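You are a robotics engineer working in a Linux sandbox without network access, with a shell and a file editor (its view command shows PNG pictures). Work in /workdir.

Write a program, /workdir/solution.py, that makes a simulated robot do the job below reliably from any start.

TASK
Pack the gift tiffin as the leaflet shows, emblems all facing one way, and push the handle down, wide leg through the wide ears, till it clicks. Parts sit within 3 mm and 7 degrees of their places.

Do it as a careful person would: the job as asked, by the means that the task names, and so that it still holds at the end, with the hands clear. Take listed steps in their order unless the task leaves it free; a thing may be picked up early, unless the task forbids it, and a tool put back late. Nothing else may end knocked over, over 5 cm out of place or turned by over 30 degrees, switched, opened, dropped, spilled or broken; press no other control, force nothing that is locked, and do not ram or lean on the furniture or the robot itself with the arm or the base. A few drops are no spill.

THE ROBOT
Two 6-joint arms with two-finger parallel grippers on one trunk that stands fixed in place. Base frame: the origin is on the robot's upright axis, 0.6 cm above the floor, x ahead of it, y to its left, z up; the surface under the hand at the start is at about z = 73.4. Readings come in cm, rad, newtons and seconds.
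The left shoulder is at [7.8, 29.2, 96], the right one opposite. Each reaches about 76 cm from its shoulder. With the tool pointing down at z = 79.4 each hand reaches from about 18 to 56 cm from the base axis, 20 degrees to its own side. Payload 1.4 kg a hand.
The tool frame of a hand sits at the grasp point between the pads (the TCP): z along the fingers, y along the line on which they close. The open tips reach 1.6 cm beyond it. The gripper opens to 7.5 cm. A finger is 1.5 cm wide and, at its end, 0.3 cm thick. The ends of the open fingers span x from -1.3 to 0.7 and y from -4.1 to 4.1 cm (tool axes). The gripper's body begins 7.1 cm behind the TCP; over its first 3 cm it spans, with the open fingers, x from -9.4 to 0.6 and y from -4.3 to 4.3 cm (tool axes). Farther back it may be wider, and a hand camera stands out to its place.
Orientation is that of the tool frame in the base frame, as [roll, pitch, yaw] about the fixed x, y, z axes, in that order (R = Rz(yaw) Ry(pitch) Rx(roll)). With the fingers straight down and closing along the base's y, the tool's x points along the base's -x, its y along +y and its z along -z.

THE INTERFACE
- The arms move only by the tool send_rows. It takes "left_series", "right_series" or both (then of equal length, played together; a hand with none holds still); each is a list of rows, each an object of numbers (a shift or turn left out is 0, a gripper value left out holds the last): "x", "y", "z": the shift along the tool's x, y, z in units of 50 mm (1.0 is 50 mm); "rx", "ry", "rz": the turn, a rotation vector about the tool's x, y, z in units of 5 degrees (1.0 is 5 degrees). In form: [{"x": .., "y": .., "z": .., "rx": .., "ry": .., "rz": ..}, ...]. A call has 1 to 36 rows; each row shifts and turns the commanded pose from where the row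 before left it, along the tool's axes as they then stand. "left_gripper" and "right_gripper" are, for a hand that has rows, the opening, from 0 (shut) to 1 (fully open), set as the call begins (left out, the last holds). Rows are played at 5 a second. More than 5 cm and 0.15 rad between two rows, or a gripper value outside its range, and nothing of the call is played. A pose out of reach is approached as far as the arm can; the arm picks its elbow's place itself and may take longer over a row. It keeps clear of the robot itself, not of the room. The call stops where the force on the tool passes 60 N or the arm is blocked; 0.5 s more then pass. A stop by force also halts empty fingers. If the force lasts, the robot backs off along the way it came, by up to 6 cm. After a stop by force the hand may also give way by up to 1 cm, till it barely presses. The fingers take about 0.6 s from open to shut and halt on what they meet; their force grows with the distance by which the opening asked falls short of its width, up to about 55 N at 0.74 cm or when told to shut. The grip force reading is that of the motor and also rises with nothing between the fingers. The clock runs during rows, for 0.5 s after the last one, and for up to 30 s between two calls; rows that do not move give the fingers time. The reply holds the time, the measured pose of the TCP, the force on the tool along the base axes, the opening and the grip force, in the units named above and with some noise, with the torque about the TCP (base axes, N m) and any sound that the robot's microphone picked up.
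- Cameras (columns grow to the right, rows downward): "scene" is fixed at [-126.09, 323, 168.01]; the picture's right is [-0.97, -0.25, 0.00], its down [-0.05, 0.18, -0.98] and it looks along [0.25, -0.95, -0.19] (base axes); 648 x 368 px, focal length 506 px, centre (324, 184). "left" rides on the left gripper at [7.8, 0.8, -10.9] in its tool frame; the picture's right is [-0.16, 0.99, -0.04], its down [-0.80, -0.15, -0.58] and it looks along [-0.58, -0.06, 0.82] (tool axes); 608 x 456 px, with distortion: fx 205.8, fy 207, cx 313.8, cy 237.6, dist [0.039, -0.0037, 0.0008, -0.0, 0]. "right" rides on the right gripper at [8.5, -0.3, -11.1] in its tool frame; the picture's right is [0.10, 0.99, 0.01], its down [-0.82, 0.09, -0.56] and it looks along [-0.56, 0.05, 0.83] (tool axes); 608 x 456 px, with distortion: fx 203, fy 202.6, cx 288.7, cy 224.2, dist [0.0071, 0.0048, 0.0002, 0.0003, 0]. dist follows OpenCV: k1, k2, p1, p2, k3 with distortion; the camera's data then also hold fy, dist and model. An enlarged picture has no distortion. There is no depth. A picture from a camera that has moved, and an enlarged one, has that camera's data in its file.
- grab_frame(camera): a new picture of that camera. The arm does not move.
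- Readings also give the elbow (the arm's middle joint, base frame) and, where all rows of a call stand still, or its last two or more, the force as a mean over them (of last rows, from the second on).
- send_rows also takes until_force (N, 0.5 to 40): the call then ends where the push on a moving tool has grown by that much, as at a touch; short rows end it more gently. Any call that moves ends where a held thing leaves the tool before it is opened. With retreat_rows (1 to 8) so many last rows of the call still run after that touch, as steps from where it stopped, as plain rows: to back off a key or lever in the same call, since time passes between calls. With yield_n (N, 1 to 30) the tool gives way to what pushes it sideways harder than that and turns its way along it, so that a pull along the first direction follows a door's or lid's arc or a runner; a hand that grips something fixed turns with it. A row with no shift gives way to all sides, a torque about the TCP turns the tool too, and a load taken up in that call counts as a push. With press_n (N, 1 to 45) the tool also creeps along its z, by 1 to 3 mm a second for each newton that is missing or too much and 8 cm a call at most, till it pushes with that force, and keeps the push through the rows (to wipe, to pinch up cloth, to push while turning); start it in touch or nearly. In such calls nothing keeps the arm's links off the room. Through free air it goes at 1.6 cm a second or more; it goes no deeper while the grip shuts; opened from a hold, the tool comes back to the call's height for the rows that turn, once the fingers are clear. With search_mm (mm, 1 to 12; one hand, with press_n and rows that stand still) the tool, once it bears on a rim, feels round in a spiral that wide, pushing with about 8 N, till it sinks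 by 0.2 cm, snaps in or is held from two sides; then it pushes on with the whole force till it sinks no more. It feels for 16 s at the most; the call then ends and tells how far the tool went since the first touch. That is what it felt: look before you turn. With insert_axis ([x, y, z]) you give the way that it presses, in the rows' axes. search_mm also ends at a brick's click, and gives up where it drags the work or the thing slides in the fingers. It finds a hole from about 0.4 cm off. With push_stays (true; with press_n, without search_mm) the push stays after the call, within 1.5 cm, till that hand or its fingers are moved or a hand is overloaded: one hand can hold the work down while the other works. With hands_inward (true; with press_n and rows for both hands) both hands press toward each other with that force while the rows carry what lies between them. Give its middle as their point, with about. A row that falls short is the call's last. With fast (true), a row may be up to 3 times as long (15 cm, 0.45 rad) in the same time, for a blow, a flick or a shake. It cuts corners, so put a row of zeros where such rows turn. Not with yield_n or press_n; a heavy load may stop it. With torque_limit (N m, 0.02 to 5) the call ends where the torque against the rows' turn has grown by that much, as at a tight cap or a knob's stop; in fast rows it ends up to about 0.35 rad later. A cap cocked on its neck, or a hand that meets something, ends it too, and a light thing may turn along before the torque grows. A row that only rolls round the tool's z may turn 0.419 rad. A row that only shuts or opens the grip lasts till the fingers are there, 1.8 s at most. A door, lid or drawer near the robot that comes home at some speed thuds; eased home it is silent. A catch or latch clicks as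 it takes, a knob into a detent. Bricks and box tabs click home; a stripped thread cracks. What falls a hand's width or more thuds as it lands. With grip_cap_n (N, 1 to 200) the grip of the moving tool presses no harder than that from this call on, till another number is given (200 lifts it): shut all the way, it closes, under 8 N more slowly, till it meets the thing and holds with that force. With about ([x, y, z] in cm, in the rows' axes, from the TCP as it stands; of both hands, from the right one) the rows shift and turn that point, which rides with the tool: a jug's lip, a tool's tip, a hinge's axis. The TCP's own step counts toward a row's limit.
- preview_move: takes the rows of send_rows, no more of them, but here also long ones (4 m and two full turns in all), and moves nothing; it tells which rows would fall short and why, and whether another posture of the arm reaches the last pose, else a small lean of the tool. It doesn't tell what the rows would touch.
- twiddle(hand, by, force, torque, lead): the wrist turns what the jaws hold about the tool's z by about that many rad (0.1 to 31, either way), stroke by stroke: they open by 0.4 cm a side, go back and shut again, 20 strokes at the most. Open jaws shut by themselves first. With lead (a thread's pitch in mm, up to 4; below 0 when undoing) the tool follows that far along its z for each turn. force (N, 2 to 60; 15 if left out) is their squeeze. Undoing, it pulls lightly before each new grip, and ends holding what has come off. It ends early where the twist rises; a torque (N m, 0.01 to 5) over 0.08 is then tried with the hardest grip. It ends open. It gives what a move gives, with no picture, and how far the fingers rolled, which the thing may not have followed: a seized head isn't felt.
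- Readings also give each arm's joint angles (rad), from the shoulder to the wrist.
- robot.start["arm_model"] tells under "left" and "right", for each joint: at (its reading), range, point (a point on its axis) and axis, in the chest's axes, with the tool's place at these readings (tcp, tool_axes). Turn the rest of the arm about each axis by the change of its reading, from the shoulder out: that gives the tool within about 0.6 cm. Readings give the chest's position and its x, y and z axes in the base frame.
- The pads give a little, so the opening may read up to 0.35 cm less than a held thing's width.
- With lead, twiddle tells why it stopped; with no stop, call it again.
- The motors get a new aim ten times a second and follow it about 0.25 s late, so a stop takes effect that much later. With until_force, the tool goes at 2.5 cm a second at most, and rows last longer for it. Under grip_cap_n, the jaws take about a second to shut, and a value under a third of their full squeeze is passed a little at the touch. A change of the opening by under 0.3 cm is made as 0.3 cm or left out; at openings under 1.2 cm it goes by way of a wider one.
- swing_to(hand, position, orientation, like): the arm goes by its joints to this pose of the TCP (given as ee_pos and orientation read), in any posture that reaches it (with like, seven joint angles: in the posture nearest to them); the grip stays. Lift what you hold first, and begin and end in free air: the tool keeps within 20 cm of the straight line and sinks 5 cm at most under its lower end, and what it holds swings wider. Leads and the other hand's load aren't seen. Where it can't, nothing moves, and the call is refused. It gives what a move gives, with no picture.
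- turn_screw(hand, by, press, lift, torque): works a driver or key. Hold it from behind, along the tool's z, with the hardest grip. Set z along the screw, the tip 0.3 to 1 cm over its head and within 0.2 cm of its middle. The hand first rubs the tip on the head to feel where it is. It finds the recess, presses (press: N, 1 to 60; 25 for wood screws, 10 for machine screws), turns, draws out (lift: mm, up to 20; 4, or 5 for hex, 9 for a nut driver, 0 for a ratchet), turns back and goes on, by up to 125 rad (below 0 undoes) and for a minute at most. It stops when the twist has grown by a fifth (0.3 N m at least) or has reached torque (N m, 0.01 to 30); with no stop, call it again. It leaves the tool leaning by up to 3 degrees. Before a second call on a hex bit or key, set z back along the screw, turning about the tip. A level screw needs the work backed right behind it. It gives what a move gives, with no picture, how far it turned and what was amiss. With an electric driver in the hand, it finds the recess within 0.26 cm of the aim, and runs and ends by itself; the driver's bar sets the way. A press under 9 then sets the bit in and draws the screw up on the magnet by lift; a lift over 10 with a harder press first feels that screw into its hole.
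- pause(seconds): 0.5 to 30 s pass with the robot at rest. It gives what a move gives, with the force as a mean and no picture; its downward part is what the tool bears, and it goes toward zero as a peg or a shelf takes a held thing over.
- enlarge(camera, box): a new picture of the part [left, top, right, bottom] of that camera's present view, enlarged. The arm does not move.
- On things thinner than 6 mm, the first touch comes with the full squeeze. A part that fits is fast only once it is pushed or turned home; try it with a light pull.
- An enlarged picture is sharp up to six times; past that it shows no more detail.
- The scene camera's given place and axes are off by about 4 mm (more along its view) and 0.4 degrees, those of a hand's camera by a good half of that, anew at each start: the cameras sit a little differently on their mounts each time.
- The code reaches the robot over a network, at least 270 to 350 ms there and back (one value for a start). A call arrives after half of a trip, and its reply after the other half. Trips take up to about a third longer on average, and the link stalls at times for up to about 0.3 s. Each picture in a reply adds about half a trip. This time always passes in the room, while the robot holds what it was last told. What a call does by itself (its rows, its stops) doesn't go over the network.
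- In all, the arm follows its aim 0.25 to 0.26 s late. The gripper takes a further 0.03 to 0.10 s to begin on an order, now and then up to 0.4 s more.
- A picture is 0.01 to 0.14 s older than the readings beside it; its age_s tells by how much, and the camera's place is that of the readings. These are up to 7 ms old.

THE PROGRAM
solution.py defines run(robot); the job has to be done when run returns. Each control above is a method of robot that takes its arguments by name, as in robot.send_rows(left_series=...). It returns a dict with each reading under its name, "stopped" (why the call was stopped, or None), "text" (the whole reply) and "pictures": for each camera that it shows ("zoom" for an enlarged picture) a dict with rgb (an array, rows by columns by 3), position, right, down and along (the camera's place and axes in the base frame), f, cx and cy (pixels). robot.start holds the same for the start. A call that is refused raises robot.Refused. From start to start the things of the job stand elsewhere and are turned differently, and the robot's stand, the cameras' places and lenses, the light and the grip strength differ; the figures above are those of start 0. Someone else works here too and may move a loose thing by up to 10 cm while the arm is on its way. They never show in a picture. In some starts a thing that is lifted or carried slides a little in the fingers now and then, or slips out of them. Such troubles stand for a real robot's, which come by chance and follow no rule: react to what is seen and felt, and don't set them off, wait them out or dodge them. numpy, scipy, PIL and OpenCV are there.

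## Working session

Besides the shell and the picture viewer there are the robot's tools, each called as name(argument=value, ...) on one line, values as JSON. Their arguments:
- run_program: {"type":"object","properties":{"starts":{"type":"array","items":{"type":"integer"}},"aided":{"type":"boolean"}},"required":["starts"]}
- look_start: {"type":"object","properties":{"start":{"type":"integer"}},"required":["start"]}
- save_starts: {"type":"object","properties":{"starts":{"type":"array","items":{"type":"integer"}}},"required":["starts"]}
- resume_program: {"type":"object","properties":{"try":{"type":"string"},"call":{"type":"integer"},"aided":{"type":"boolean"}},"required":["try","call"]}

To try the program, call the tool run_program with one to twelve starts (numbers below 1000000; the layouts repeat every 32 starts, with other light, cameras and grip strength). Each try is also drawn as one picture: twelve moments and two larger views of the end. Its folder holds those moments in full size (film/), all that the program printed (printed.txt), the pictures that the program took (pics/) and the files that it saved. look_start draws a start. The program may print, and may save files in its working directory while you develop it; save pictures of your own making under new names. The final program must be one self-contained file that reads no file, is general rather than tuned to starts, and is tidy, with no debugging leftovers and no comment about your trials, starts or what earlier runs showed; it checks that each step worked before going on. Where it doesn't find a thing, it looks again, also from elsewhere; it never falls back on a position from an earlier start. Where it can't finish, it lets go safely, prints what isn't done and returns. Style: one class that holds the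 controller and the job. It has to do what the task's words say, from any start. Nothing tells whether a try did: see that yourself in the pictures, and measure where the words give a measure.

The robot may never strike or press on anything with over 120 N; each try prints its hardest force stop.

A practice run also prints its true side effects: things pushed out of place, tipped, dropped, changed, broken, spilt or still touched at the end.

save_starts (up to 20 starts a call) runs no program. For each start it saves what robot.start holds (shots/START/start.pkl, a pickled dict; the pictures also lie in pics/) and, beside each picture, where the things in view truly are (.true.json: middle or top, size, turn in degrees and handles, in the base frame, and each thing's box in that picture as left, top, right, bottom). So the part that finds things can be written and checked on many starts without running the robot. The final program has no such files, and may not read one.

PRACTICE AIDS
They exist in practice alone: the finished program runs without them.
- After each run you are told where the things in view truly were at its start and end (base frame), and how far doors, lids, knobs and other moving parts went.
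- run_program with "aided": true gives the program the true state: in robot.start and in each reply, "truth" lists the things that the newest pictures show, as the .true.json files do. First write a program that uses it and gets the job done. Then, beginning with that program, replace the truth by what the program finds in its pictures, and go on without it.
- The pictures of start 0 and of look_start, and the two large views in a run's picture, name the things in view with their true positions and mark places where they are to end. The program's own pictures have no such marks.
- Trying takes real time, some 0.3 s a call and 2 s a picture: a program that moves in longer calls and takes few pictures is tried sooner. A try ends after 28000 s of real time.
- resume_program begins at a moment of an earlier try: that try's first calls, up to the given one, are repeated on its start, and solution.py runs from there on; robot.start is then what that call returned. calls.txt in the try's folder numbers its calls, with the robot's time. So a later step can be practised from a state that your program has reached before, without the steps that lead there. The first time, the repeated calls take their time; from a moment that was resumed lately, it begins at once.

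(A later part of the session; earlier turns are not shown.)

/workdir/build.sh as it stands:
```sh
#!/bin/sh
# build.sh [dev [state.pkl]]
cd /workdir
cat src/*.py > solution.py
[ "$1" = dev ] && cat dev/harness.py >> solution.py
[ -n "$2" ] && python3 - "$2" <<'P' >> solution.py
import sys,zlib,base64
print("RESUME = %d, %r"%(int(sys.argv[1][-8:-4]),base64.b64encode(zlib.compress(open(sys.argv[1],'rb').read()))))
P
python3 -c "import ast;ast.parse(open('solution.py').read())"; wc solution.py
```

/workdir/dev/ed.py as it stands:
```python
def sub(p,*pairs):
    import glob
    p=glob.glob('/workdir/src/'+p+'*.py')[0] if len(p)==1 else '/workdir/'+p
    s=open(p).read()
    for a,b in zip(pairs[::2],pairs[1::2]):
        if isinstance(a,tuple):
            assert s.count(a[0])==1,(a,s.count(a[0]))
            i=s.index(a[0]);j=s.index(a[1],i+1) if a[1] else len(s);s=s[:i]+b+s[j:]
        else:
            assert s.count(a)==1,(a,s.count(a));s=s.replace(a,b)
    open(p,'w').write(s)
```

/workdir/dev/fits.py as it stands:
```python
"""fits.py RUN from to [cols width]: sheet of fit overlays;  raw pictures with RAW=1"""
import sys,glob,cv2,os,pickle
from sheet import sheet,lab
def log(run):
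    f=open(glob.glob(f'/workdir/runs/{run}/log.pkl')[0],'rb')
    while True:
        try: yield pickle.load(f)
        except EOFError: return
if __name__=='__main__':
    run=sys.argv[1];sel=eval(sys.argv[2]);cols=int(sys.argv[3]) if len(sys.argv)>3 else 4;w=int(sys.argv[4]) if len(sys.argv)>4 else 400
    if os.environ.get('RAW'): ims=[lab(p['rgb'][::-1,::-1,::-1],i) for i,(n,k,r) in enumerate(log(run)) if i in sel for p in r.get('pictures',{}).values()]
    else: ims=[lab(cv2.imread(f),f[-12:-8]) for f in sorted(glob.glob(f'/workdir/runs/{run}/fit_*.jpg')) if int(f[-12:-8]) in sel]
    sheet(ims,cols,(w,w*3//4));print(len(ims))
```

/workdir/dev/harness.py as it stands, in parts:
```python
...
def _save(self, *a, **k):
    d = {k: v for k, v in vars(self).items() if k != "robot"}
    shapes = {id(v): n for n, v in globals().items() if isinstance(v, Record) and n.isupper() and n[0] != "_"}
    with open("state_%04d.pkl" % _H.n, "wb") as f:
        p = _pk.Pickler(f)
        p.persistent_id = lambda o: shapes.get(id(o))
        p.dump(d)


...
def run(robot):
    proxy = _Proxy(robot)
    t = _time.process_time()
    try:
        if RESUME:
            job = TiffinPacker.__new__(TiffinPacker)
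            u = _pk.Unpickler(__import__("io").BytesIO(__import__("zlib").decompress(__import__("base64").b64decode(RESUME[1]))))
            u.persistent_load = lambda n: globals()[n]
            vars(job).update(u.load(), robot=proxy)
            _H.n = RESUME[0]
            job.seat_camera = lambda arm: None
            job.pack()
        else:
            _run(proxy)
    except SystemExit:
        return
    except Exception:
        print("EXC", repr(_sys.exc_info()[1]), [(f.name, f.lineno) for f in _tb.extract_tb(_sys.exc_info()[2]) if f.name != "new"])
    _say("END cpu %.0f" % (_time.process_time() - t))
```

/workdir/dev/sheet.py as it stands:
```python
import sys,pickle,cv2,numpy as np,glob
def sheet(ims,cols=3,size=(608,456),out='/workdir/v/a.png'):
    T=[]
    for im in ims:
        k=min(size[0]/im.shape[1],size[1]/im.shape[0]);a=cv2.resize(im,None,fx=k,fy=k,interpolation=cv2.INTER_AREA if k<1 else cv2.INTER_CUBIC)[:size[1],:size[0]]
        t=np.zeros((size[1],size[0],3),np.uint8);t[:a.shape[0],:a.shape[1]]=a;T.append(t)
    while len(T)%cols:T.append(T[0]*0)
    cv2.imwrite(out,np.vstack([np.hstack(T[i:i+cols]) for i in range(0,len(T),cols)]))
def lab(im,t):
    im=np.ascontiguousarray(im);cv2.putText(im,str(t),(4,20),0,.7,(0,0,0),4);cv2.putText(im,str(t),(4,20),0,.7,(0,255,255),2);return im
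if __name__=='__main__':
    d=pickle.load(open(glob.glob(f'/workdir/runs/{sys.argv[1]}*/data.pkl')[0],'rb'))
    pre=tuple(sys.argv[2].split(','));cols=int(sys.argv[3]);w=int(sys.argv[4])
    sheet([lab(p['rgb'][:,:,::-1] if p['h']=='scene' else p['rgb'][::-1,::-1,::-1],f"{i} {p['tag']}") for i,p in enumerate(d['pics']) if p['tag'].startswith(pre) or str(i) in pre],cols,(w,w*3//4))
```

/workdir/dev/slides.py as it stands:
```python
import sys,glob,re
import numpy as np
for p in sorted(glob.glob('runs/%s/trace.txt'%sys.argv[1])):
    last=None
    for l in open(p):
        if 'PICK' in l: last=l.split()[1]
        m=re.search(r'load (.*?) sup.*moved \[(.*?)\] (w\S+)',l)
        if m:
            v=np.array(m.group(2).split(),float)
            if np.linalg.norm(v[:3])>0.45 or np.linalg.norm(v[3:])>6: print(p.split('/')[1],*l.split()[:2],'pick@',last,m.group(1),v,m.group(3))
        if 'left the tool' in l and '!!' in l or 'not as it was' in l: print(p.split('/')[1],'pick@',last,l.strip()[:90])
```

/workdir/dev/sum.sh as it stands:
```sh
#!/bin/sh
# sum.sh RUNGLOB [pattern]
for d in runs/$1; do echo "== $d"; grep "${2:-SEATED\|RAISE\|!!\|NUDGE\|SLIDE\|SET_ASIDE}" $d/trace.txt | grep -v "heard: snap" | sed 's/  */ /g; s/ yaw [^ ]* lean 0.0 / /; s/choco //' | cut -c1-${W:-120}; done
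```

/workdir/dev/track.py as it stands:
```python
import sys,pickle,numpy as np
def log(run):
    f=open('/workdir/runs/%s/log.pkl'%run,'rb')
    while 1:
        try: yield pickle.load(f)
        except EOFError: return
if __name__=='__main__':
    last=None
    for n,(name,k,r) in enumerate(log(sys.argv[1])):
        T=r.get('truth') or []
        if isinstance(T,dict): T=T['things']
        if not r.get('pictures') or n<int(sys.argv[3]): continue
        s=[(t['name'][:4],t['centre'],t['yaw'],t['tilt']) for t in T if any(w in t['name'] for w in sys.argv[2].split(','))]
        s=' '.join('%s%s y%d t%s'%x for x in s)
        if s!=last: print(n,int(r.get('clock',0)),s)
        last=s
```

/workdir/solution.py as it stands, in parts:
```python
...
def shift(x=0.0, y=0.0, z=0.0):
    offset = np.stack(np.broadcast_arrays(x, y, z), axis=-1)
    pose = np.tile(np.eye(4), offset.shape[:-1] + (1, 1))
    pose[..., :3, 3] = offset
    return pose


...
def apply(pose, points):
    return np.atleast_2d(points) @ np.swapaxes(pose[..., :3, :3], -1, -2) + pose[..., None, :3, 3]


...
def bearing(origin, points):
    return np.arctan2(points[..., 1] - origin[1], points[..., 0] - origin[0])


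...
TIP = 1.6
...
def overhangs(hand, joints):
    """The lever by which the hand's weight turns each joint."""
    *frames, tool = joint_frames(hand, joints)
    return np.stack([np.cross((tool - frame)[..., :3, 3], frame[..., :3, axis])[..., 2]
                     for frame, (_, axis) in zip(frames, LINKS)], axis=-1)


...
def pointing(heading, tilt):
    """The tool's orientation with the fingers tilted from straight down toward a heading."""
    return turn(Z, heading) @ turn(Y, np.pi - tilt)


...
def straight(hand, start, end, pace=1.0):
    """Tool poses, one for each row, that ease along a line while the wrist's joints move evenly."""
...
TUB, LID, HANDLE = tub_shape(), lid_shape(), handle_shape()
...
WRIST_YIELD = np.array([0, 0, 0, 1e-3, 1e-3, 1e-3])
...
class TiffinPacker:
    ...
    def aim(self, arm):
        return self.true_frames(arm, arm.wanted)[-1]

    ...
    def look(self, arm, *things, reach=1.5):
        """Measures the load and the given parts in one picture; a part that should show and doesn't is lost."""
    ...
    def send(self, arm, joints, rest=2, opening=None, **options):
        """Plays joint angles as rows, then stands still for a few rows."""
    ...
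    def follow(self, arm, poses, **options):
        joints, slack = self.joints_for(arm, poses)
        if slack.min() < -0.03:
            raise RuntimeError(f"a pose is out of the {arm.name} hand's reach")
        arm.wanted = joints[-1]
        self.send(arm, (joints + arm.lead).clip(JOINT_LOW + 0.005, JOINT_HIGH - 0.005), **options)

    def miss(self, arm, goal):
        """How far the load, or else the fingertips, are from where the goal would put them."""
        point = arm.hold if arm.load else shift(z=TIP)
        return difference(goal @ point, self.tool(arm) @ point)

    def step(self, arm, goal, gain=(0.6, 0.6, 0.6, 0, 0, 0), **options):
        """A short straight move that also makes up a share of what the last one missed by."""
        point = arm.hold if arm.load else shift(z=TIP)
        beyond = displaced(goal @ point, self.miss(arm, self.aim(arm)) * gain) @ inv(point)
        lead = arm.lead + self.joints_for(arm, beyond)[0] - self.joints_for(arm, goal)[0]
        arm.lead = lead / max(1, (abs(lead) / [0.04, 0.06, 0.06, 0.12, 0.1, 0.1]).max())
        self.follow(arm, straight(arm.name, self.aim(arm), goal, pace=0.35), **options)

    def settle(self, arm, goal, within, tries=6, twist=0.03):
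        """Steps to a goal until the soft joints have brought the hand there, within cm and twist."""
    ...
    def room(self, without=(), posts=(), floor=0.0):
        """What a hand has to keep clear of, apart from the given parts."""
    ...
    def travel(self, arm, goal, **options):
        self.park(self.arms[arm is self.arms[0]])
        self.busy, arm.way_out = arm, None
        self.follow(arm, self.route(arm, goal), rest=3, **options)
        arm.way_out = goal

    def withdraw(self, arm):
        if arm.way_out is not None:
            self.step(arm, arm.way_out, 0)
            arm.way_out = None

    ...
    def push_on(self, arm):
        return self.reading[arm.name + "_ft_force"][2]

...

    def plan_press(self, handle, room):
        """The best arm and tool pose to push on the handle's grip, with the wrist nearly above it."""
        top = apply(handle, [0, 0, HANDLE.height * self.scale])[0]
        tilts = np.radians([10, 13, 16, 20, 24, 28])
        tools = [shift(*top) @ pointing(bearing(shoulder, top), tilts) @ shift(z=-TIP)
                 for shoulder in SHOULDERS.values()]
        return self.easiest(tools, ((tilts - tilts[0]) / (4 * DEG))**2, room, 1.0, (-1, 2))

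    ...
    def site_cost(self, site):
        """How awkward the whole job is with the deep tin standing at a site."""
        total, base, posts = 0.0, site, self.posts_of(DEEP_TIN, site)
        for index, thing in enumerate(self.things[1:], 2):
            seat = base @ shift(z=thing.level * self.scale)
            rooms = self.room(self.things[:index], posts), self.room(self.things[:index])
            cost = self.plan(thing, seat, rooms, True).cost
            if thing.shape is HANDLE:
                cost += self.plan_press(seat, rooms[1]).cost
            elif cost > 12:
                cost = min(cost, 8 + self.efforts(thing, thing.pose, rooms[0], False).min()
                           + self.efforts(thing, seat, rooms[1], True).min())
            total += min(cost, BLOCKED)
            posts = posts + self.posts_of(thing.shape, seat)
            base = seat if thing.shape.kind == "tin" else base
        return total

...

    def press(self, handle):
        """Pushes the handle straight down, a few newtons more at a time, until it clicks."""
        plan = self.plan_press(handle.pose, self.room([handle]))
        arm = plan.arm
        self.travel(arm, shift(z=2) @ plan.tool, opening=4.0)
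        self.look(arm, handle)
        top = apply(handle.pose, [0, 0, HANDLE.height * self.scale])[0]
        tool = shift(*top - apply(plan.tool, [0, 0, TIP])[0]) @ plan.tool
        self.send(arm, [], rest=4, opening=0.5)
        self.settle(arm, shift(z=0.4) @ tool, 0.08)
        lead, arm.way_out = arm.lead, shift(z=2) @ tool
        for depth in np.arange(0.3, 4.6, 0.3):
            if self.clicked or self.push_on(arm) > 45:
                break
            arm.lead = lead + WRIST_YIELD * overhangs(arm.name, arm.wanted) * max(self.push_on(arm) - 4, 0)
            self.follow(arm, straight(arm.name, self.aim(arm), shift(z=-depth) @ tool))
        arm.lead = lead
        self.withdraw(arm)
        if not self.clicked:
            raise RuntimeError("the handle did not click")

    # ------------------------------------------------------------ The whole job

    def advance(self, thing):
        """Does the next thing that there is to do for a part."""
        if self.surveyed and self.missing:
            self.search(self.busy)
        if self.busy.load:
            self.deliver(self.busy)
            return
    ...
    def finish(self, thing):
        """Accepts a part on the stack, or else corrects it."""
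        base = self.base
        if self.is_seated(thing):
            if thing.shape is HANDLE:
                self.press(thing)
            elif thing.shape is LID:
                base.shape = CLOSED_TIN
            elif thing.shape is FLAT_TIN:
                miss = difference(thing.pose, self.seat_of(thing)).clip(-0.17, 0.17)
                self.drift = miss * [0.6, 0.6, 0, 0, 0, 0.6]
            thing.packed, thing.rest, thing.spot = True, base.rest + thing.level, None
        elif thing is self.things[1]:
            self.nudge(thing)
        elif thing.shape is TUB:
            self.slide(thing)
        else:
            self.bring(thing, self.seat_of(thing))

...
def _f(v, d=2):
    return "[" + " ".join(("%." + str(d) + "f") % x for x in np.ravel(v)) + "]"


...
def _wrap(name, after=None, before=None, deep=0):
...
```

```bash
cd /workdir && dev/sum.sh "024_start1[68]"; dev/sum.sh "024_start2[03]" "SEATED [lj]\|RAISE.*handle is\|!!"; python3 dev/slides.py "024*"; cd dev;  python3 shove.py "024*"; python3 track.py 024_start16 choco,deep 88;  python3 track.py 024_start18 jam,red 235; python3 track.py 024_start20 jam,red 255 | head
```

```text
== runs/024_start16
 83 180 UNSEATED first tub [0.08 0.31 0.00] TRUE[0.0 0.4] dz0.1 y169 t0
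 83 180 NUDGE
 111 234 SEATED first tub [0.04 0.17 0.00] TRUE[0.0 0.2] dz0.1 y169 t0
 166 338 SEATED second tub [-0.03 -0.02 0.00] TRUE[-0.1 0.0] dz0.1 y170 t0
 188 382 SEATED yellow tin [0.11 0.05 0.03] yaw 0.8 lean 0.5 TRUE[0.2 0.0] dz0.1 y1 t0
 214 437 SEATED cheese tub [-0.06 0.10 0.00] TRUE[-0.2 0.0] dz0.1 y85 t0
 238 486 SEATED red tin [0.08 -0.02 0.06] yaw -0.7 lean 0.7 TRUE[0.0 -0.1] dz0.1 y-1 t0
 264 540 SEATED jam tub [0.01 0.07 0.00] TRUE[0.0 0.1] dz-0.0 y-11 t0
 288 589 SEATED lid [-0.06 0.01 0.13] yaw -19.9 lean 0.1 TRUE[-0.1 0.0] dz0.1 y21 t0
 327 659 SEATED handle [-0.04 0.09 -0.05] yaw 0.4 lean 0.5 TRUE[0.2 0.2] dz-0.1 y0 t0
== runs/024_start18
 83 196 SEATED first tub [0.05 0.11 0.00] TRUE[0.1 0.1] dz-0.0 y-51 t0
 111 249 UNSEATED second tub [-0.38 -0.22 0.00] TRUE[-0.4 -0.2] dz0.0 y80 t0
 111 249 SLIDE
 130 290 SEATED second tub [0.01 0.09 0.00] TRUE[0.0 0.2] dz0.0 y80 t0
 134 306 RAISE in look the yellow tin is not where it was 
 162 364 SEATED yellow tin [-0.13 0.05 0.17] yaw -0.5 lean 0.9 TRUE[0.0 -0.1] dz0.0 y0 t0
 189 426 SEATED cheese tub [-0.05 -0.08 0.00] TRUE[0.0 -0.1] dz-0.0 y-71 t0
 217 491 SEATED red tin [-0.04 0.03 0.11] yaw 0.3 lean 0.8 TRUE[0.1 -0.1] dz-0.0 y0 t0
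 244 553 SEATED jam tub [0.12 0.03 0.00] TRUE[0.1 0.0] dz-0.0 y228 t0
 271 614 SEATED lid [0.02 0.05 0.22] yaw -10.0 lean 0.5 TRUE[0.0 -0.1] dz0.1 y68 t1
 311 694 SEATED handle [-0.22 0.35 -0.35] yaw -1.1 lean 0.9 TRUE[0.1 0.1] dz-0.0 y-2 t0
== runs/024_start20
 254 572 SEATED jam tub [0.13 -0.15 0.00] TRUE[0.2 -0.2] dz0.1 y242 t0
 281 635 SEATED lid [0.13 0.13 0.14] yaw 30.0 lean 1.2 TRUE[0.0 0.0] dz0.0 y-49 t2
 298 682 RAISE in measure_load the handle is not as it was in the fingers 
 317 719 !! heard: thud
 318 719 RAISE in look the handle is not where it was 
== runs/024_start23
 297 640 SEATED jam tub [-0.11 -0.05 0.00] TRUE[-0.1 0.1] dz0.0 y8 t0
 326 703 SEATED lid [0.03 -0.08 0.25] yaw -30.1 lean 0.9 TRUE[0.0 0.0] dz0.1 y43 t1
024_start14 77 174 pick@ 138 first choco tub [ 0.03  0.03  0.57 -0.   -0.    0.  ] w5.29
024_start16 301 615 pick@ 589 handle [-0.41 -0.41 -0.76  3.45  0.29 -1.54] w1.96
024_start17 283 656 pick@ 628 jam tub [-0.06 -0.06  0.49  0.46 -1.34 -0.18] w5.29
024_start18 94 216 pick@ 196 second choco tub [-0.44 -0.    0.54 -0.26 -6.24  0.07] w5.12
024_start18 151 345 pick@ 308 yellow tin [ 0.31  0.1  -0.35  0.25  1.98 -0.3 ] w0.36
024_start18 285 652 pick@ 614 handle [-0.15  0.39 -0.43 -3.1  -1.63 -1.03] w1.92
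024_start20 pick@ 635 298  682   RAISE in measure_load the handle is not as it was in the fingers
024_start23 165 362 pick@ 340 second choco tub [-0.16  0.04  0.42  0.26 -2.13 -0.1 ] w5.38
024_start14 fir | sec | yel | che | red | jam | lid | han
024_start16 fir | sec | yel | che | red | jam | lid | han deep(0.1,0.1) yell(-0.2,0.1) chee(-0.1,0.2) red (-0.2,0.2) jam (-0.2,0.2) tiff(-0.2,0.2)
024_start17 fir | sec | yel | che | red | jam | lid | han red (0.1,-0.1)
024_start18 fir | sec | yel | che | red | jam | lid yell(0.1,-0.1) chee(0.1,-0.2) jam (0.2,-0.2) | han tiff(0.1,0.1)
024_start20 fir deep(0.1,0.1) | sec | yel | che | red | jam | lid red (0.2,0.1) jam (0.1,0.1)
024_start22 fir | sec | yel | che | red | jam | lid | han yell(0.1,-0.1)
024_start23 fir | sec | yel | che | red | jam | lid | han choc(0.1,0.1) red (-0.1,0.2) jam (-0.1,0.1) tiff(-0.1,0.1)
024_start24 fir | sec | yel | che | red | jam | lid | han
88 0 deep[41.2, 27.1, 77.2] y-33 t0 choc[41.2, 27.5, 75.4] y136 t0 choc[66.0, 15.1, 74.9] y125 t0
111 0 deep[41.2, 27.0, 77.2] y-33 t0 choc[41.2, 27.2, 75.4] y136 t0 choc[66.0, 15.1, 74.9] y125 t0
122 0 deep[41.2, 27.0, 77.2] y-33 t0 choc[41.2, 27.2, 75.4] y136 t0 choc[66.1, 15.1, 80.4] y125 t0
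124 0 deep[41.2, 27.0, 77.2] y-33 t0 choc[41.2, 27.2, 75.4] y136 t0 choc[38.0, 12.5, 80.7] y120 t2
131 0 deep[41.2, 27.0, 77.2] y-33 t0 choc[41.2, 27.2, 75.4] y136 t0 choc[37.5, 13.0, 74.9] y120 t0
142 0 deep[41.2, 27.0, 77.2] y-33 t0 choc[41.2, 27.2, 75.4] y136 t0 choc[37.6, 12.9, 81.0] y120 t0
144 0 deep[41.2, 27.0, 77.2] y-33 t0 choc[41.2, 27.2, 75.4] y136 t0 choc[41.4, 26.9, 86.7] y138 t0
148 0 deep[41.2, 27.0, 77.2] y-33 t0 choc[41.2, 27.2, 75.4] y136 t0 choc[41.3, 26.9, 84.3] y137 t0
152 0 deep[41.2, 27.0, 77.2] y-33 t0 choc[41.2, 27.2, 75.4] y136 t0 choc[41.3, 27.0, 79.8] y137 t0
166 0 deep[41.2, 27.0, 77.2] y-33 t0 choc[41.2, 27.2, 75.4] y136 t0 choc[41.1, 27.0, 78.5] y137 t0
188 0 deep[41.1, 27.0, 77.2] y-33 t0 choc[41.1, 27.2, 75.4] y136 t0 choc[41.1, 27.0, 78.5] y137 t0
327 0 deep[41.2, 27.1, 77.2] y-33 t0 choc[41.1, 27.3, 75.4] y136 t0 choc[41.1, 27.0, 78.5] y137 t0
238 0 red [39.3, -6.6, 87.9] y-55 t0 jam [39.4, -6.6, 88.8] y173 t0
244 0 red [39.3, -6.6, 87.9] y-55 t0 jam [39.4, -6.6, 87.8] y173 t0
271 0 red [39.3, -6.6, 87.9] y-55 t0 jam [39.6, -6.8, 87.8] y173 t0
311 0 red [39.3, -6.6, 87.9] y-55 t0 jam [39.6, -6.7, 87.8] y173 t0
258 0 red [34.6, -10.5, 88.5] y-75 t0 jam [34.8, -10.7, 88.5] y167 t0
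281 0 red [34.8, -10.4, 88.5] y-75 t0 jam [34.9, -10.6, 88.5] y167 t0
```

```bash
cd /workdir && for s in 18 20 23 24; do grep -B8 "SEATED lid" runs/024_start$s/trace.txt | cut -c1-150; done; cd dev; python3 track.py 024_start18 lid,red,yell 260;  python3 track.py 024_start23 lid,red 318
```

```text
 265  604      . [-0.01 0.02 -0.01 -0.06 0.23 0.13] z93.7 F [1 -1 3] w2.00
 265  604   settled in 2 [-0.01 0.02 -0.01 -0.06 0.23 0.13] F [1 -1 3]
 266  606      . [0.01 0.03 -0.06 -0.05 0.23 0.13] z93.1 F [2 -0 2] w2.00
 267  607      . [-0.12 0.10 -0.17 0.22 0.52 0.10] z92.8 F [3 -3 7] w2.00
 267  607   LET_GO
 269  611      . [-0.36 0.29 0.10 0.76 0.95 0.10] z94.3 F [4 -4 2] w3.20
 270  614      . [-0.35 0.29 -0.08 0.95 1.16 0.07] z98.8 F [-6 8 -5] w3.20
 271  614   see l lid sup 0.98 sh 1.00 #20 [39.97 -6.61 89.63] y-64.7 l0.5 mf 149/67 s0.990 t74.07 ERR[0.65 0.09 -0.22] tilt 1
 271  614  SEATED lid [0.02 0.05 0.22] yaw -10.0 lean 0.5 TRUE[0.0 -0.1] dz0.1 y68 t1
 275  626      . [-0.02 -0.01 -0.06 0.22 0.04 0.08] z94.4 F [-2 1 1] w2.01
 275  626   settled in 2 [-0.02 -0.01 -0.06 0.22 0.04 0.08] F [-2 1 1]
 276  627      . [0.01 -0.02 -0.01 0.22 0.05 0.08] z93.8 F [1 -1 2] w2.01
 277  629      . [-0.04 0.07 -0.21 0.48 0.27 0.05] z93.5 F [2 -2 6] w2.01
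 277  629   LET_GO
 279  632      . [-0.37 0.41 0.02 1.40 1.06 -0.04] z95.0 F [3 -3 1] w3.22
 280  635      . [-0.31 0.37 -0.12 1.20 0.93 -0.04] z99.5 F [-5 8 -4] w3.22
 281  635   see l lid sup 0.99 sh 1.00 #18 [34.10 -10.38 90.30] y-45.1 l1.2 mf 122/61 s0.999 t74.65 ERR[-0.72 0.04 -0.14] tilt 2
 281  635  SEATED lid [0.13 0.13 0.14] yaw 30.0 lean 1.2 TRUE[0.0 0.0] dz0.0 y-49 t2
 320  694      . [0.04 -0.00 0.07 -0.08 -0.02 -0.23] z94.3 F [2 -3 2] w2.10
 320  694   settled in 4 [0.04 -0.00 0.07 -0.08 -0.02 -0.23] F [2 -3 2]
 321  696      . [-0.01 -0.06 0.01 -0.01 -0.01 -0.32] z93.6 F [-3 1 -0] w2.10
 322  697      . [-0.02 -0.08 -0.14 -0.01 -0.01 -0.32] z93.3 F [1 -1 2] w2.10
 322  697   LET_GO
 324  700      . [-0.32 0.32 0.01 0.59 0.61 -0.35] z94.8 F [-2 2 -3] w3.30
 325  703      . [-0.34 0.33 -0.09 0.72 0.53 -0.26] z99.3 F [-3 5 -4] w3.30
 326  703   see l lid sup 1.00 sh 1.00 #21 [35.47 -7.46 89.95] y-79.8 l0.9 mf 154/71 s1.039 t73.60 ERR[-0.22 -0.19 0.18] tilt 1
 326  703  SEATED lid [0.03 -0.08 0.25] yaw -30.1 lean 0.9 TRUE[0.0 0.0] dz0.1 y43 t1
 243  550      . [0.00 0.01 0.03 -0.32 -0.30 0.39] z93.5 F [-0 1 1] w1.98
 243  550   settled in 2 [0.00 0.01 0.03 -0.32 -0.30 0.39] F [-0 1 1]
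 244  552      . [0.04 0.04 -0.03 -0.32 -0.30 0.39] z93.0 F [-0 0 2] w1.98
 245  554      . [0.01 0.06 -0.16 -0.33 -0.30 0.50] z92.7 F [-1 -0 7] w1.98
 245  554   LET_GO
 247  557      . [-0.28 -0.10 0.31 -0.40 0.13 0.45] z94.2 F [0 1 -3] w3.17
 248  559      . [-0.26 -0.14 0.30 -0.29 0.05 0.36] z98.6 F [1 -0 -3] w3.17
 249  559   see l lid sup 0.94 sh 1.00 #18 [35.70 50.83 89.55] y50.0 l0.9 mf 124/62 s0.978 t74.10 ERR[0.29 -0.29 -0.03] tilt 1
 249  559  SEATED lid [-0.10 0.01 0.32] yaw 100.0 lean 0.9 TRUE[-0.1 0.1] dz0.2 y23 t1
263 0 yell[39.2, -6.5, 83.7] y-55 t0 red [39.3, -6.6, 87.9] y-55 t0 tiff[39.3, -6.7, 93.3] y13 t1
271 0 yell[39.3, -6.6, 83.7] y-55 t0 red [39.3, -6.6, 87.9] y-55 t0 tiff[39.3, -6.7, 91.4] y13 t1
311 0 yell[39.3, -6.5, 83.7] y-55 t0 red [39.3, -6.6, 87.9] y-55 t0 tiff[39.4, -6.6, 91.4] y13 t1
326 0 red [35.7, -7.3, 87.7] y-50 t0 tiff[35.7, -7.3, 91.4] y-7 t1
365 0 red [35.6, -7.1, 87.7] y-50 t0 tiff[35.6, -7.2, 91.4] y-7 t1
```

```bash
cd /workdir && awk '$1>=281 && $1<=318' runs/024_start20/trace.txt | cut -c1-170; python3 dev/fits.py 024_start20 "[296,298]" 3 600
```

```text
 281  635   see l lid sup 0.99 sh 1.00 #18 [34.10 -10.38 90.30] y-45.1 l1.2 mf 122/61 s0.999 t74.65 ERR[-0.72 0.04 -0.14] tilt 2
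 281  635  SEATED lid [0.13 0.13 0.14] yaw 30.0 lean 1.2 TRUE[0.0 0.0] dz0.0 y-49 t2
 281  635  PICK handle right cost 2.3 tilt 50 to [33.97 -10.51 80.30] y-75.1 l0.0
 285  658   went r [58.3 -19.2 95.0] q [0.46 0.72 -0.34 0.58 -0.70 -0.80] miss [0.0 -0.3 0.1 -0.9 -0.3 -0.6]
 286  658   see r handle sup 0.97 sh 0.93 lead 74 #7 [62.24 -21.19 75.53] y-121.0 l1.9 mf 125/62 s0.999 t74.66 ERR[-0.60 -0.10 -0.33] dyaw 0.0 tilt 2
 287  661      . [0.18 0.07 -0.19 0.95 0.51 0.38] z93.4 F [2 2 1] w4.43
 288  661   see r handle sup 0.96 sh 0.89 lead 77 #7 [62.24 -21.44 75.53] y-121.2 l1.9 mf 131/63 s0.999 t74.66 ERR[-0.60 -0.34 -0.33] dyaw -0.2 tilt 2
 289  664      . [-0.09 -0.00 -0.03 0.82 0.69 0.27] z92.8 F [-10 -4 -0] w4.43
 289  664   settled in 1 [-0.09 -0.00 -0.03 0.82 0.69 0.27] F [-10 -4 -0]
 290  666      . [0.15 0.13 0.10 1.06 0.24 0.44] z91.9 F [-8 -4 0] w4.43
 291  668      . [0.02 -0.02 0.05 1.04 0.34 0.50] z91.2 F [-10 -4 -0] w4.43
 291  668   settled in 1 [0.02 -0.02 0.05 1.04 0.34 0.50] F [-10 -4 -0]
 293  672      . [-0.15 0.09 0.72 0.97 0.36 0.16] z92.7 F [2 2 -4] w1.92
 294  674      . [0.10 0.15 0.18 1.01 0.08 0.10] z94.7 F [1 0 -4] w1.92
 295  676      . [-0.01 -0.02 -0.39 0.87 0.42 -0.01] z97.2 F [-5 -3 -4] w1.92
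 296  676   load handle sup 0.91 sh 0.71 lead 71 [62.00 -21.26 81.94] y-121.0 l2.0 moved [-0.00 0.00 0.00 -0.00 -0.00 0.00] w1.92 ERR[-0.63 -0.18 -0.22] dyaw -1.0 tilt 2
 296  676  THREAD
 297  682   went r [33.8 -10.7 109.1] q [0.98 -0.29 0.36 0.69 -0.53 -1.09] miss [0.1 -0.6 -0.6 0.1 0.0 -1.0]
 298  682   RAISE in measure_load the handle is not as it was in the fingers 
 298  682  RECOVER
 300  687      . [0.08 -0.60 -0.62 0.14 0.00 -0.95] z109.1 F [3 3 2] w1.92
 300  687  SET_ASIDE
 300  687   PUT_DOWN
 301  692    went r [62.0 -21.3 100.2] q [0.39 0.81 -0.69 0.76 -0.66 -0.89] miss [-0.0 -0.6 -0.4 -0.2 0.1 -1.1]
 302  694       . [0.52 -0.09 0.38 0.37 -1.19 -0.87] z98.3 F [11 5 1] w1.92
 303  695       . [0.13 0.01 -0.18 0.21 -0.77 -0.64] z97.8 F [-11 -5 -3] w1.92
 304  697       . [-0.06 -0.11 -0.29 0.11 -0.59 -0.75] z97.3 F [0 0 2] w1.92
 305  698       . [0.16 -0.10 0.25 0.25 -0.92 -0.75] z96.8 F [6 3 1] w1.92
 306  700       . [0.03 -0.05 -0.10 0.16 -0.74 -0.64] z96.3 F [-2 -0 -0] w1.92
 307  702       . [-0.13 -0.03 -0.15 0.05 -0.48 -0.52] z95.8 F [-0 2 2] w1.92
 308  703       . [-0.04 -0.00 0.03 0.12 -0.58 -0.52] z95.3 F [3 3 2] w1.92
 309  704       . [-0.01 0.02 0.06 0.12 -0.58 -0.52] z94.8 F [2 2 2] w1.92
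 310  706       . [0.09 0.02 0.05 0.11 -0.71 -0.58] z94.3 F [4 2 2] w1.92
 311  708       . [0.06 -0.03 -0.10 0.12 -0.58 -0.64] z93.8 F [2 0 2] w1.92
 312  709       . [-0.08 0.03 -0.20 0.04 -0.48 -0.58] z93.3 F [-2 1 3] w1.92
 313  711       . [-0.01 0.04 0.00 0.14 -0.53 -0.58] z92.8 F [-1 -0 2] w1.92
 314  712       . [0.09 -0.01 -0.04 0.22 -0.64 -0.64] z92.3 F [-1 -0 2] w1.92
 315  714       . [-0.03 -0.00 0.03 0.12 -0.58 -0.58] z91.8 F [1 1 1] w1.92
 315  714    LET_GO
 317  719    !! heard: thud
 317  719       . [-0.67 -0.15 -0.12 -0.02 0.76 -0.34] z100.2 F [-11 -6 -3] w2.82
 318  719    NOT r handle sup 0.32 sh 0.85 lead 1
 318  719    RAISE in look the handle is not where it was 
 318  719  RECOVER
 318  719  SEARCH
3
```

View /workdir/v/a.png

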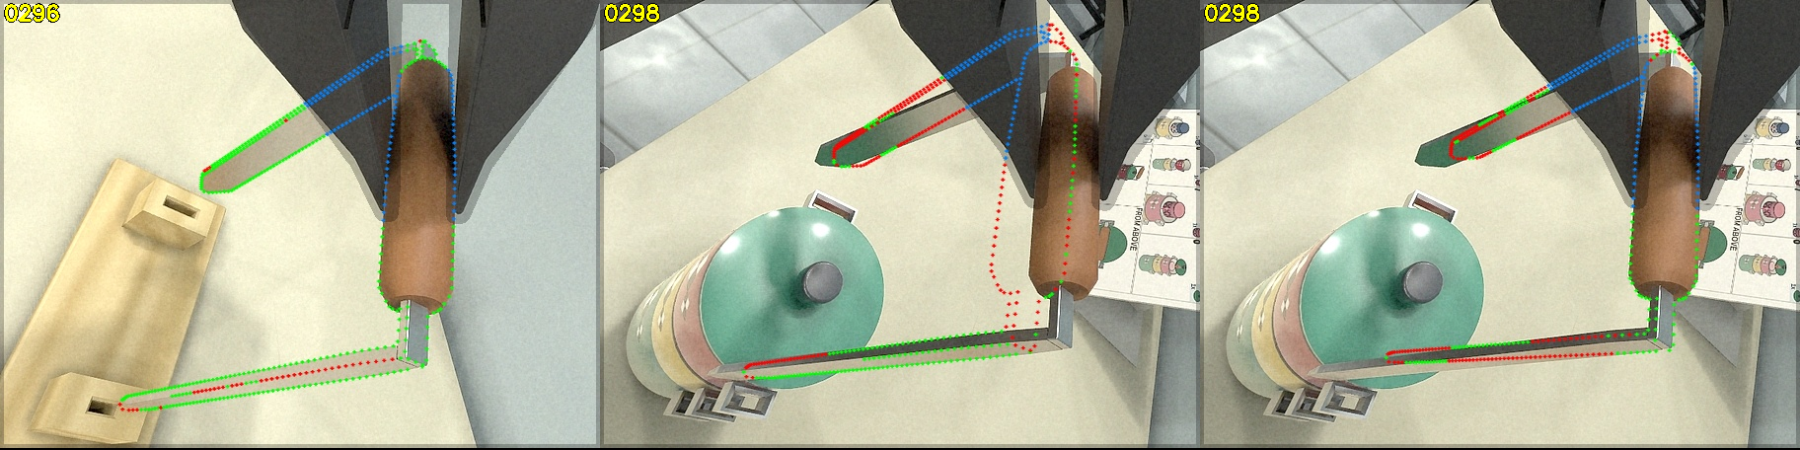

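```bash
cd /workdir && grep -h "push" runs/024_start{24,23,18}/trace.txt | cut -c1-100; cat > /tmp/e.py <<'E'
import sys; sys.path.insert(0,'dev')
from ed import sub
sub('g',
('''    def plan_press(self''','''        tilts = np.radians([10, 13'''),
'''    def plan_press(self, thing, pose, room):
        """The best arm and tool pose to push on a part's top, with the wrist nearly above it."""
        top = apply(pose, [0, 0, thing.shape.height * self.scale])[0]
''',
'''        tools = [shift(*top) @ pointing(bearing(shoulder, top), tilts) @ shift(z=-TIP)
''','''        corner = -0.4 if thing.shape is LID else 0.0
        tools = [shift(*top) @ pointing(bearing(shoulder, top), tilts) @ shift(corner, 0, -TIP)
''',
'''self.plan_press(seat, rooms[1])''','''self.plan_press(thing, seat, rooms[1])''',
('''    def press(self, handle):''','''    # ------------------------------------------------------------ The whole job'''),
'''    def press(self, thing, force):
        """Pushes a part straight down, a few newtons more at a time, up to a force or a click."""
        plan = self.plan_press(thing, thing.pose, self.room([thing, *self.packed]))
        arm, top = plan.arm, [0, 0, thing.shape.height * self.scale]
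        planned = apply(thing.pose, top)[0]
        self.travel(arm, shift(z=2) @ plan.tool, opening=4.0)
        self.look(arm, thing)
        tool = shift(*apply(thing.pose, top)[0] - planned) @ plan.tool
        self.send(arm, [], rest=4, opening=0.5 if thing.shape is HANDLE else 0.0)
        self.settle(arm, shift(z=0.9) @ tool, 0.08)
        self.step(arm, shift(z=0.3) @ tool)
        lead, arm.way_out, thing.spot = arm.lead, shift(z=2) @ tool, None
        for depth in np.arange(0.2, 4.6, 0.3):
            if self.clicked or self.push_on(arm) > force:
                break
            arm.lead = lead + WRIST_YIELD * overhangs(arm.name, arm.wanted) * max(self.push_on(arm) - 4, 0)
            self.follow(arm, straight(arm.name, self.aim(arm), shift(z=-depth) @ tool))
        arm.lead = lead
        self.withdraw(arm)

''',
'''                self.press(thing)
            elif thing.shape is LID:
''','''                self.press(thing, 45)
                if not self.clicked:
                    raise RuntimeError("the handle did not click")
            elif thing.shape is LID:
                self.press(thing, 30)
''')
E
python3 /tmp/e.py; ls runs/024_start24/state* | tail -4; ./build.sh dev runs/024_start24/state_0249.pkl; cat >> solution.py <<'E'
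def _t(s, r, arm, *a, **k):
    if _sys._getframe(2).f_code.co_name == "press":
        T = s.robot.grab_frame(camera=arm.name)["truth"]
        print(_f(s.miss(arm, s.aim(arm))[:3]), "z%.2f" % s.tool(arm)[2, 3], _f(s.reading[arm.name + "_ft_force"], 0), *[(t["centre"], t["foot_top_z"], t["tilt"]) for t in T if "lid" in t["name"] or "red" in t["name"]])
_wrap("follow", _t)
def _x(*a, **k): raise SystemExit
_wrap("press", _x)
E
```

```text
runs/024_start24/state_0222.pkl
runs/024_start24/state_0224.pkl
runs/024_start24/state_0249.pkl
runs/024_start24/state_0286.pkl
    1859    11237 10032271 solution.py
```

resume_program(try="024_start24", call=249, aided=true)

```text
start 24: the program ran to its end; ended at 560 s after 0 calls; force stops 0; side effects: none; picture: runs/025_start24/film.png
truly, at the start (base frame, cm): deep tiffin tin middle [60.5, 12.8, 77.9], turned 164.0 degrees; choco cookie tub middle [26.8, 14.9, 75.7], turned 100.0 degrees; choco cookie tub middle [52.3, 34.2, 75.7], turned 18.0 degrees; yellow tiffin tin middle [22.4, 69.1, 76.5], turned -14.0 degrees; cheese cookie tub middle [43.2, -13.7, 75.7], turned 170.0 degrees; red tiffin tin middle [31.3, 37.7, 76.5], turned 26.0 degrees; jam cookie tub middle [39.2, 5.8, 75.7], turned 174.0 degrees; tiffin lid middle [42.3, 22.3, 75.6], turned -72.0 degrees; tiffin handle middle [58.2, -2.0, 83.2], turned -64.0 degrees; handle stand middle [58.5, -1.9, 76.2], turned -64.0 degrees
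truly, at the end (base frame, cm): deep tiffin tin middle [35.7, 51.0, 77.9], turned -50.0 degrees; choco cookie tub middle [35.9, 51.0, 76.2], turned -163.0 degrees; choco cookie tub middle [35.6, 51.0, 79.2], turned 55.0 degrees; yellow tiffin tin middle [35.6, 51.0, 83.4], turned -50.0 degrees; cheese cookie tub middle [35.7, 51.1, 83.3], turned -114.0 degrees; red tiffin tin middle [35.5, 51.0, 87.6], turned -49.0 degrees; jam cookie tub middle [35.6, 51.1, 87.5], turned -119.0 degrees; tiffin lid middle [35.4, 51.1, 91.1], turned -26.0 degrees; leaflet middle [63.5, 55.0, 87.6], turned -81.0 degrees
EXC AttributeError("Can't get local object 'run.<locals>.<lambda>'") [('run', 1851), ('pack', 1652), ('attempt', 1640), ('_save', 1788)]
```

```bash
cd /workdir && python3 - <<'E'
import sys; sys.path.insert(0,'dev')
from ed import sub
sub('dev/harness.py','job.seat_camera = lambda arm: None','TiffinPacker.seat_camera = lambda s, arm: None',
'''    d = {k: v for k, v in vars(self).items() if k != "robot"}
''','''    d = {k: v for k, v in vars(self).items() if k != "robot"}
    for arm in self.arms:
        arm.lens.rgb = arm.lens.image = None
''')
E
tail -8 solution.py | sed -n '/def _t/,$p' > /tmp/extra.py; ./build.sh dev runs/024_start24/state_0249.pkl; cat /tmp/extra.py >> solution.py; du -sh runs; df -h . | tail -1
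```

```text
    1861    11247 10032354 solution.py
9.5G	runs
/dev/vda        252G   11G   71G  14% /
```

resume_program(try="024_start24", call=249, aided=true)

```text
start 24: the program ran to its end; ended at 669 s after 62 calls; force stops 0; side effects: none; picture: runs/026_start24/film.png
truly, at the start (base frame, cm): deep tiffin tin middle [60.5, 12.8, 77.9], turned 164.0 degrees; choco cookie tub middle [26.8, 14.9, 75.7], turned 100.0 degrees; choco cookie tub middle [52.3, 34.2, 75.7], turned 18.0 degrees; yellow tiffin tin middle [22.4, 69.1, 76.5], turned -14.0 degrees; cheese cookie tub middle [43.2, -13.7, 75.7], turned 170.0 degrees; red tiffin tin middle [31.3, 37.7, 76.5], turned 26.0 degrees; jam cookie tub middle [39.2, 5.8, 75.7], turned 174.0 degrees; tiffin lid middle [42.3, 22.3, 75.6], turned -72.0 degrees; tiffin handle middle [58.2, -2.0, 83.2], turned -64.0 degrees; handle stand middle [58.5, -1.9, 76.2], turned -64.0 degrees
truly, at the end (base frame, cm): deep tiffin tin middle [35.8, 51.1, 77.9], turned -50.0 degrees; yellow tiffin tin middle [35.8, 51.2, 83.4], turned -50.0 degrees; red tiffin tin middle [35.8, 51.2, 87.6], turned -50.0 degrees; tiffin lid middle [35.7, 51.3, 91.1], turned -27.0 degrees; tiffin handle middle [35.8, 51.1, 87.6], turned -50.0 degrees; leaflet middle [63.5, 55.0, 87.6], turned -81.0 degrees
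[0.05 0.04 -0.31] z97.03 [4 3 12] ([35.5, 51.0, 87.6], [85.2, 89.9], 0) ([35.4, 51.0, 91.1], [89.6, 92.6], 1)
[0.00 0.04 -0.53] z96.94 [2 2 16] ([35.5, 51.0, 87.6], [85.2, 89.9], 0) ([35.4, 51.0, 91.1], [89.6, 92.6], 1)
[0.01 0.03 -0.75] z96.86 [1 1 20] ([35.5, 51.0, 87.6], [85.2, 89.9], 0) ([35.4, 51.0, 91.1], [89.6, 92.6], 1)
[0.05 0.08 -0.93] z96.74 [-1 -0 25] ([35.5, 51.0, 87.6], [85.2, 89.9], 0) ([35.4, 51.0, 91.1], [89.6, 92.6], 1)
[0.12 0.08 -1.04] z96.55 [-2 -0 26] ([35.5, 51.0, 87.6], [85.2, 89.9], 0) ([35.4, 51.0, 91.1], [89.6, 92.6], 1)
[0.08 0.08 -1.10] z96.31 [-1 -1 27] ([35.5, 51.0, 87.6], [85.2, 89.9], 0) ([35.5, 51.0, 91.1], [89.6, 92.6], 1)
[0.11 0.02 -1.33] z96.24 [-1 -0 34] ([35.5, 51.0, 87.6], [85.2, 89.9], 0) ([35.5, 51.1, 91.1], [89.6, 92.6], 1)
[0.03 0.02 -1.56] z96.17 [-5 -3 37] ([35.5, 51.0, 87.6], [85.2, 89.9], 0) ([35.5, 51.1, 91.1], [89.6, 92.6], 0)
[-1.05 -0.73 -1.80] z96.10 [-2 0 40] ([35.8, 51.2, 87.6], [85.2, 89.9], 0) ([35.8, 51.3, 91.1], [89.6, 92.6], 0)
```

```bash
cd /workdir && sed -i 's/_sys._getframe(2).f_code.co_name == "press"/"press" in [f.name for f in _tb.extract_stack(limit=5)]/' dev/harness.py && cd dev && cat > press.py <<'E'
import sys,glob,numpy as np
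from track import log
for d in sorted(glob.glob('/workdir/runs/'+sys.argv[1])):
    run=d.split('/')[-1];L=[(k,{a:b for a,b in r.items() if a!='pictures'}) for n,k,r in log(run) if n=='send_rows']
    for i,(k,r) in enumerate(L):
        if 'snap' in r.get('text',''):
            h='left' if 'left_series' in k else 'right';j=i
            while L[j-1][1][h+'_ft_force'][2]>6: j-=1
            p=np.array([r[h+'_ee_pos'] for k,r in L[j-1:i+1]])
            print(run,h[0],p[0].round(0),' '.join('%.0f(%.1f)'%(r[h+'_ft_force'][2],np.linalg.norm((q-p[0])[:2])) for (k,r),q in zip(L[j:i+1],p[1:])))
E
python3 press.py "02[1-6]*"
```

```text
021_start0 l [41.  9. 97.] 12(0.0) 9(0.0) 19(0.0) 20(0.1) 24(0.1)
021_start11 r [ 34. -11.  97.] 8(0.1) 13(0.1) 16(0.2) 19(0.2)
021_start2 l [37. 30. 97.] 10(0.0) 13(0.0) 21(0.0) 24(0.3) 23(0.8) 25(0.7)
022_start4 l [37. 38. 98.] 7(0.1) 10(0.1)
022_start5 l [33. 15. 98.] 10(0.1) 15(0.1) 22(0.1) 25(0.1) 25(0.1) 27(0.1) 33(0.2)
023_start12 r [34. -3. 99.] 10(0.2) 12(0.2) 14(0.3)
023_start13 l [40. 36. 99.] 6(0.2) 12(0.2) 12(0.2) 19(0.2)
023_start15 l [43. 39. 97.] 8(0.3) 12(0.3) 15(0.3) 21(0.3) 22(0.2) 24(0.4)
023_start6 r [37. -5. 98.] 9(0.0)
023_start7 r [27.  0. 99.] 10(0.1)
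023_start9 l [47. 19. 99.] 8(0.3)
024_start14 l [28.  6. 98.] 9(0.1) 10(0.1)
024_start16 l [41. 28. 97.] 9(0.2) 13(0.1) 16(0.1) 23(0.1) 26(0.2) 27(0.3) 27(1.4) 32(1.3) 31(2.7)
024_start17 r [28.  3. 97.] 11(0.1) 14(0.1)
024_start18 r [40. -7. 98.] 11(0.0) 14(0.0) 18(0.1) 20(0.1) 25(0.1)
024_start22 l [35. 12. 98.] 10(0.2) 15(0.2) 14(0.2) 20(0.2) 25(0.3) 25(0.3) 28(0.4)
024_start23 r [35. -6. 98.] 10(0.1) 9(0.2) 18(0.5) 21(0.5) 23(0.6) 26(0.5) 26(0.4)
024_start24 l [35. 50. 97.] 10(0.1) 15(0.1) 19(0.1) 23(0.1) 26(0.2) 26(0.3) 32(0.2) 35(0.7) 41(1.0)
026_start24 l [35. 50. 97.] 12(0.1) 16(0.1) 20(0.1) 25(0.1) 26(0.2) 27(0.1) 34(0.1) 37(0.1) 40(1.2)
```

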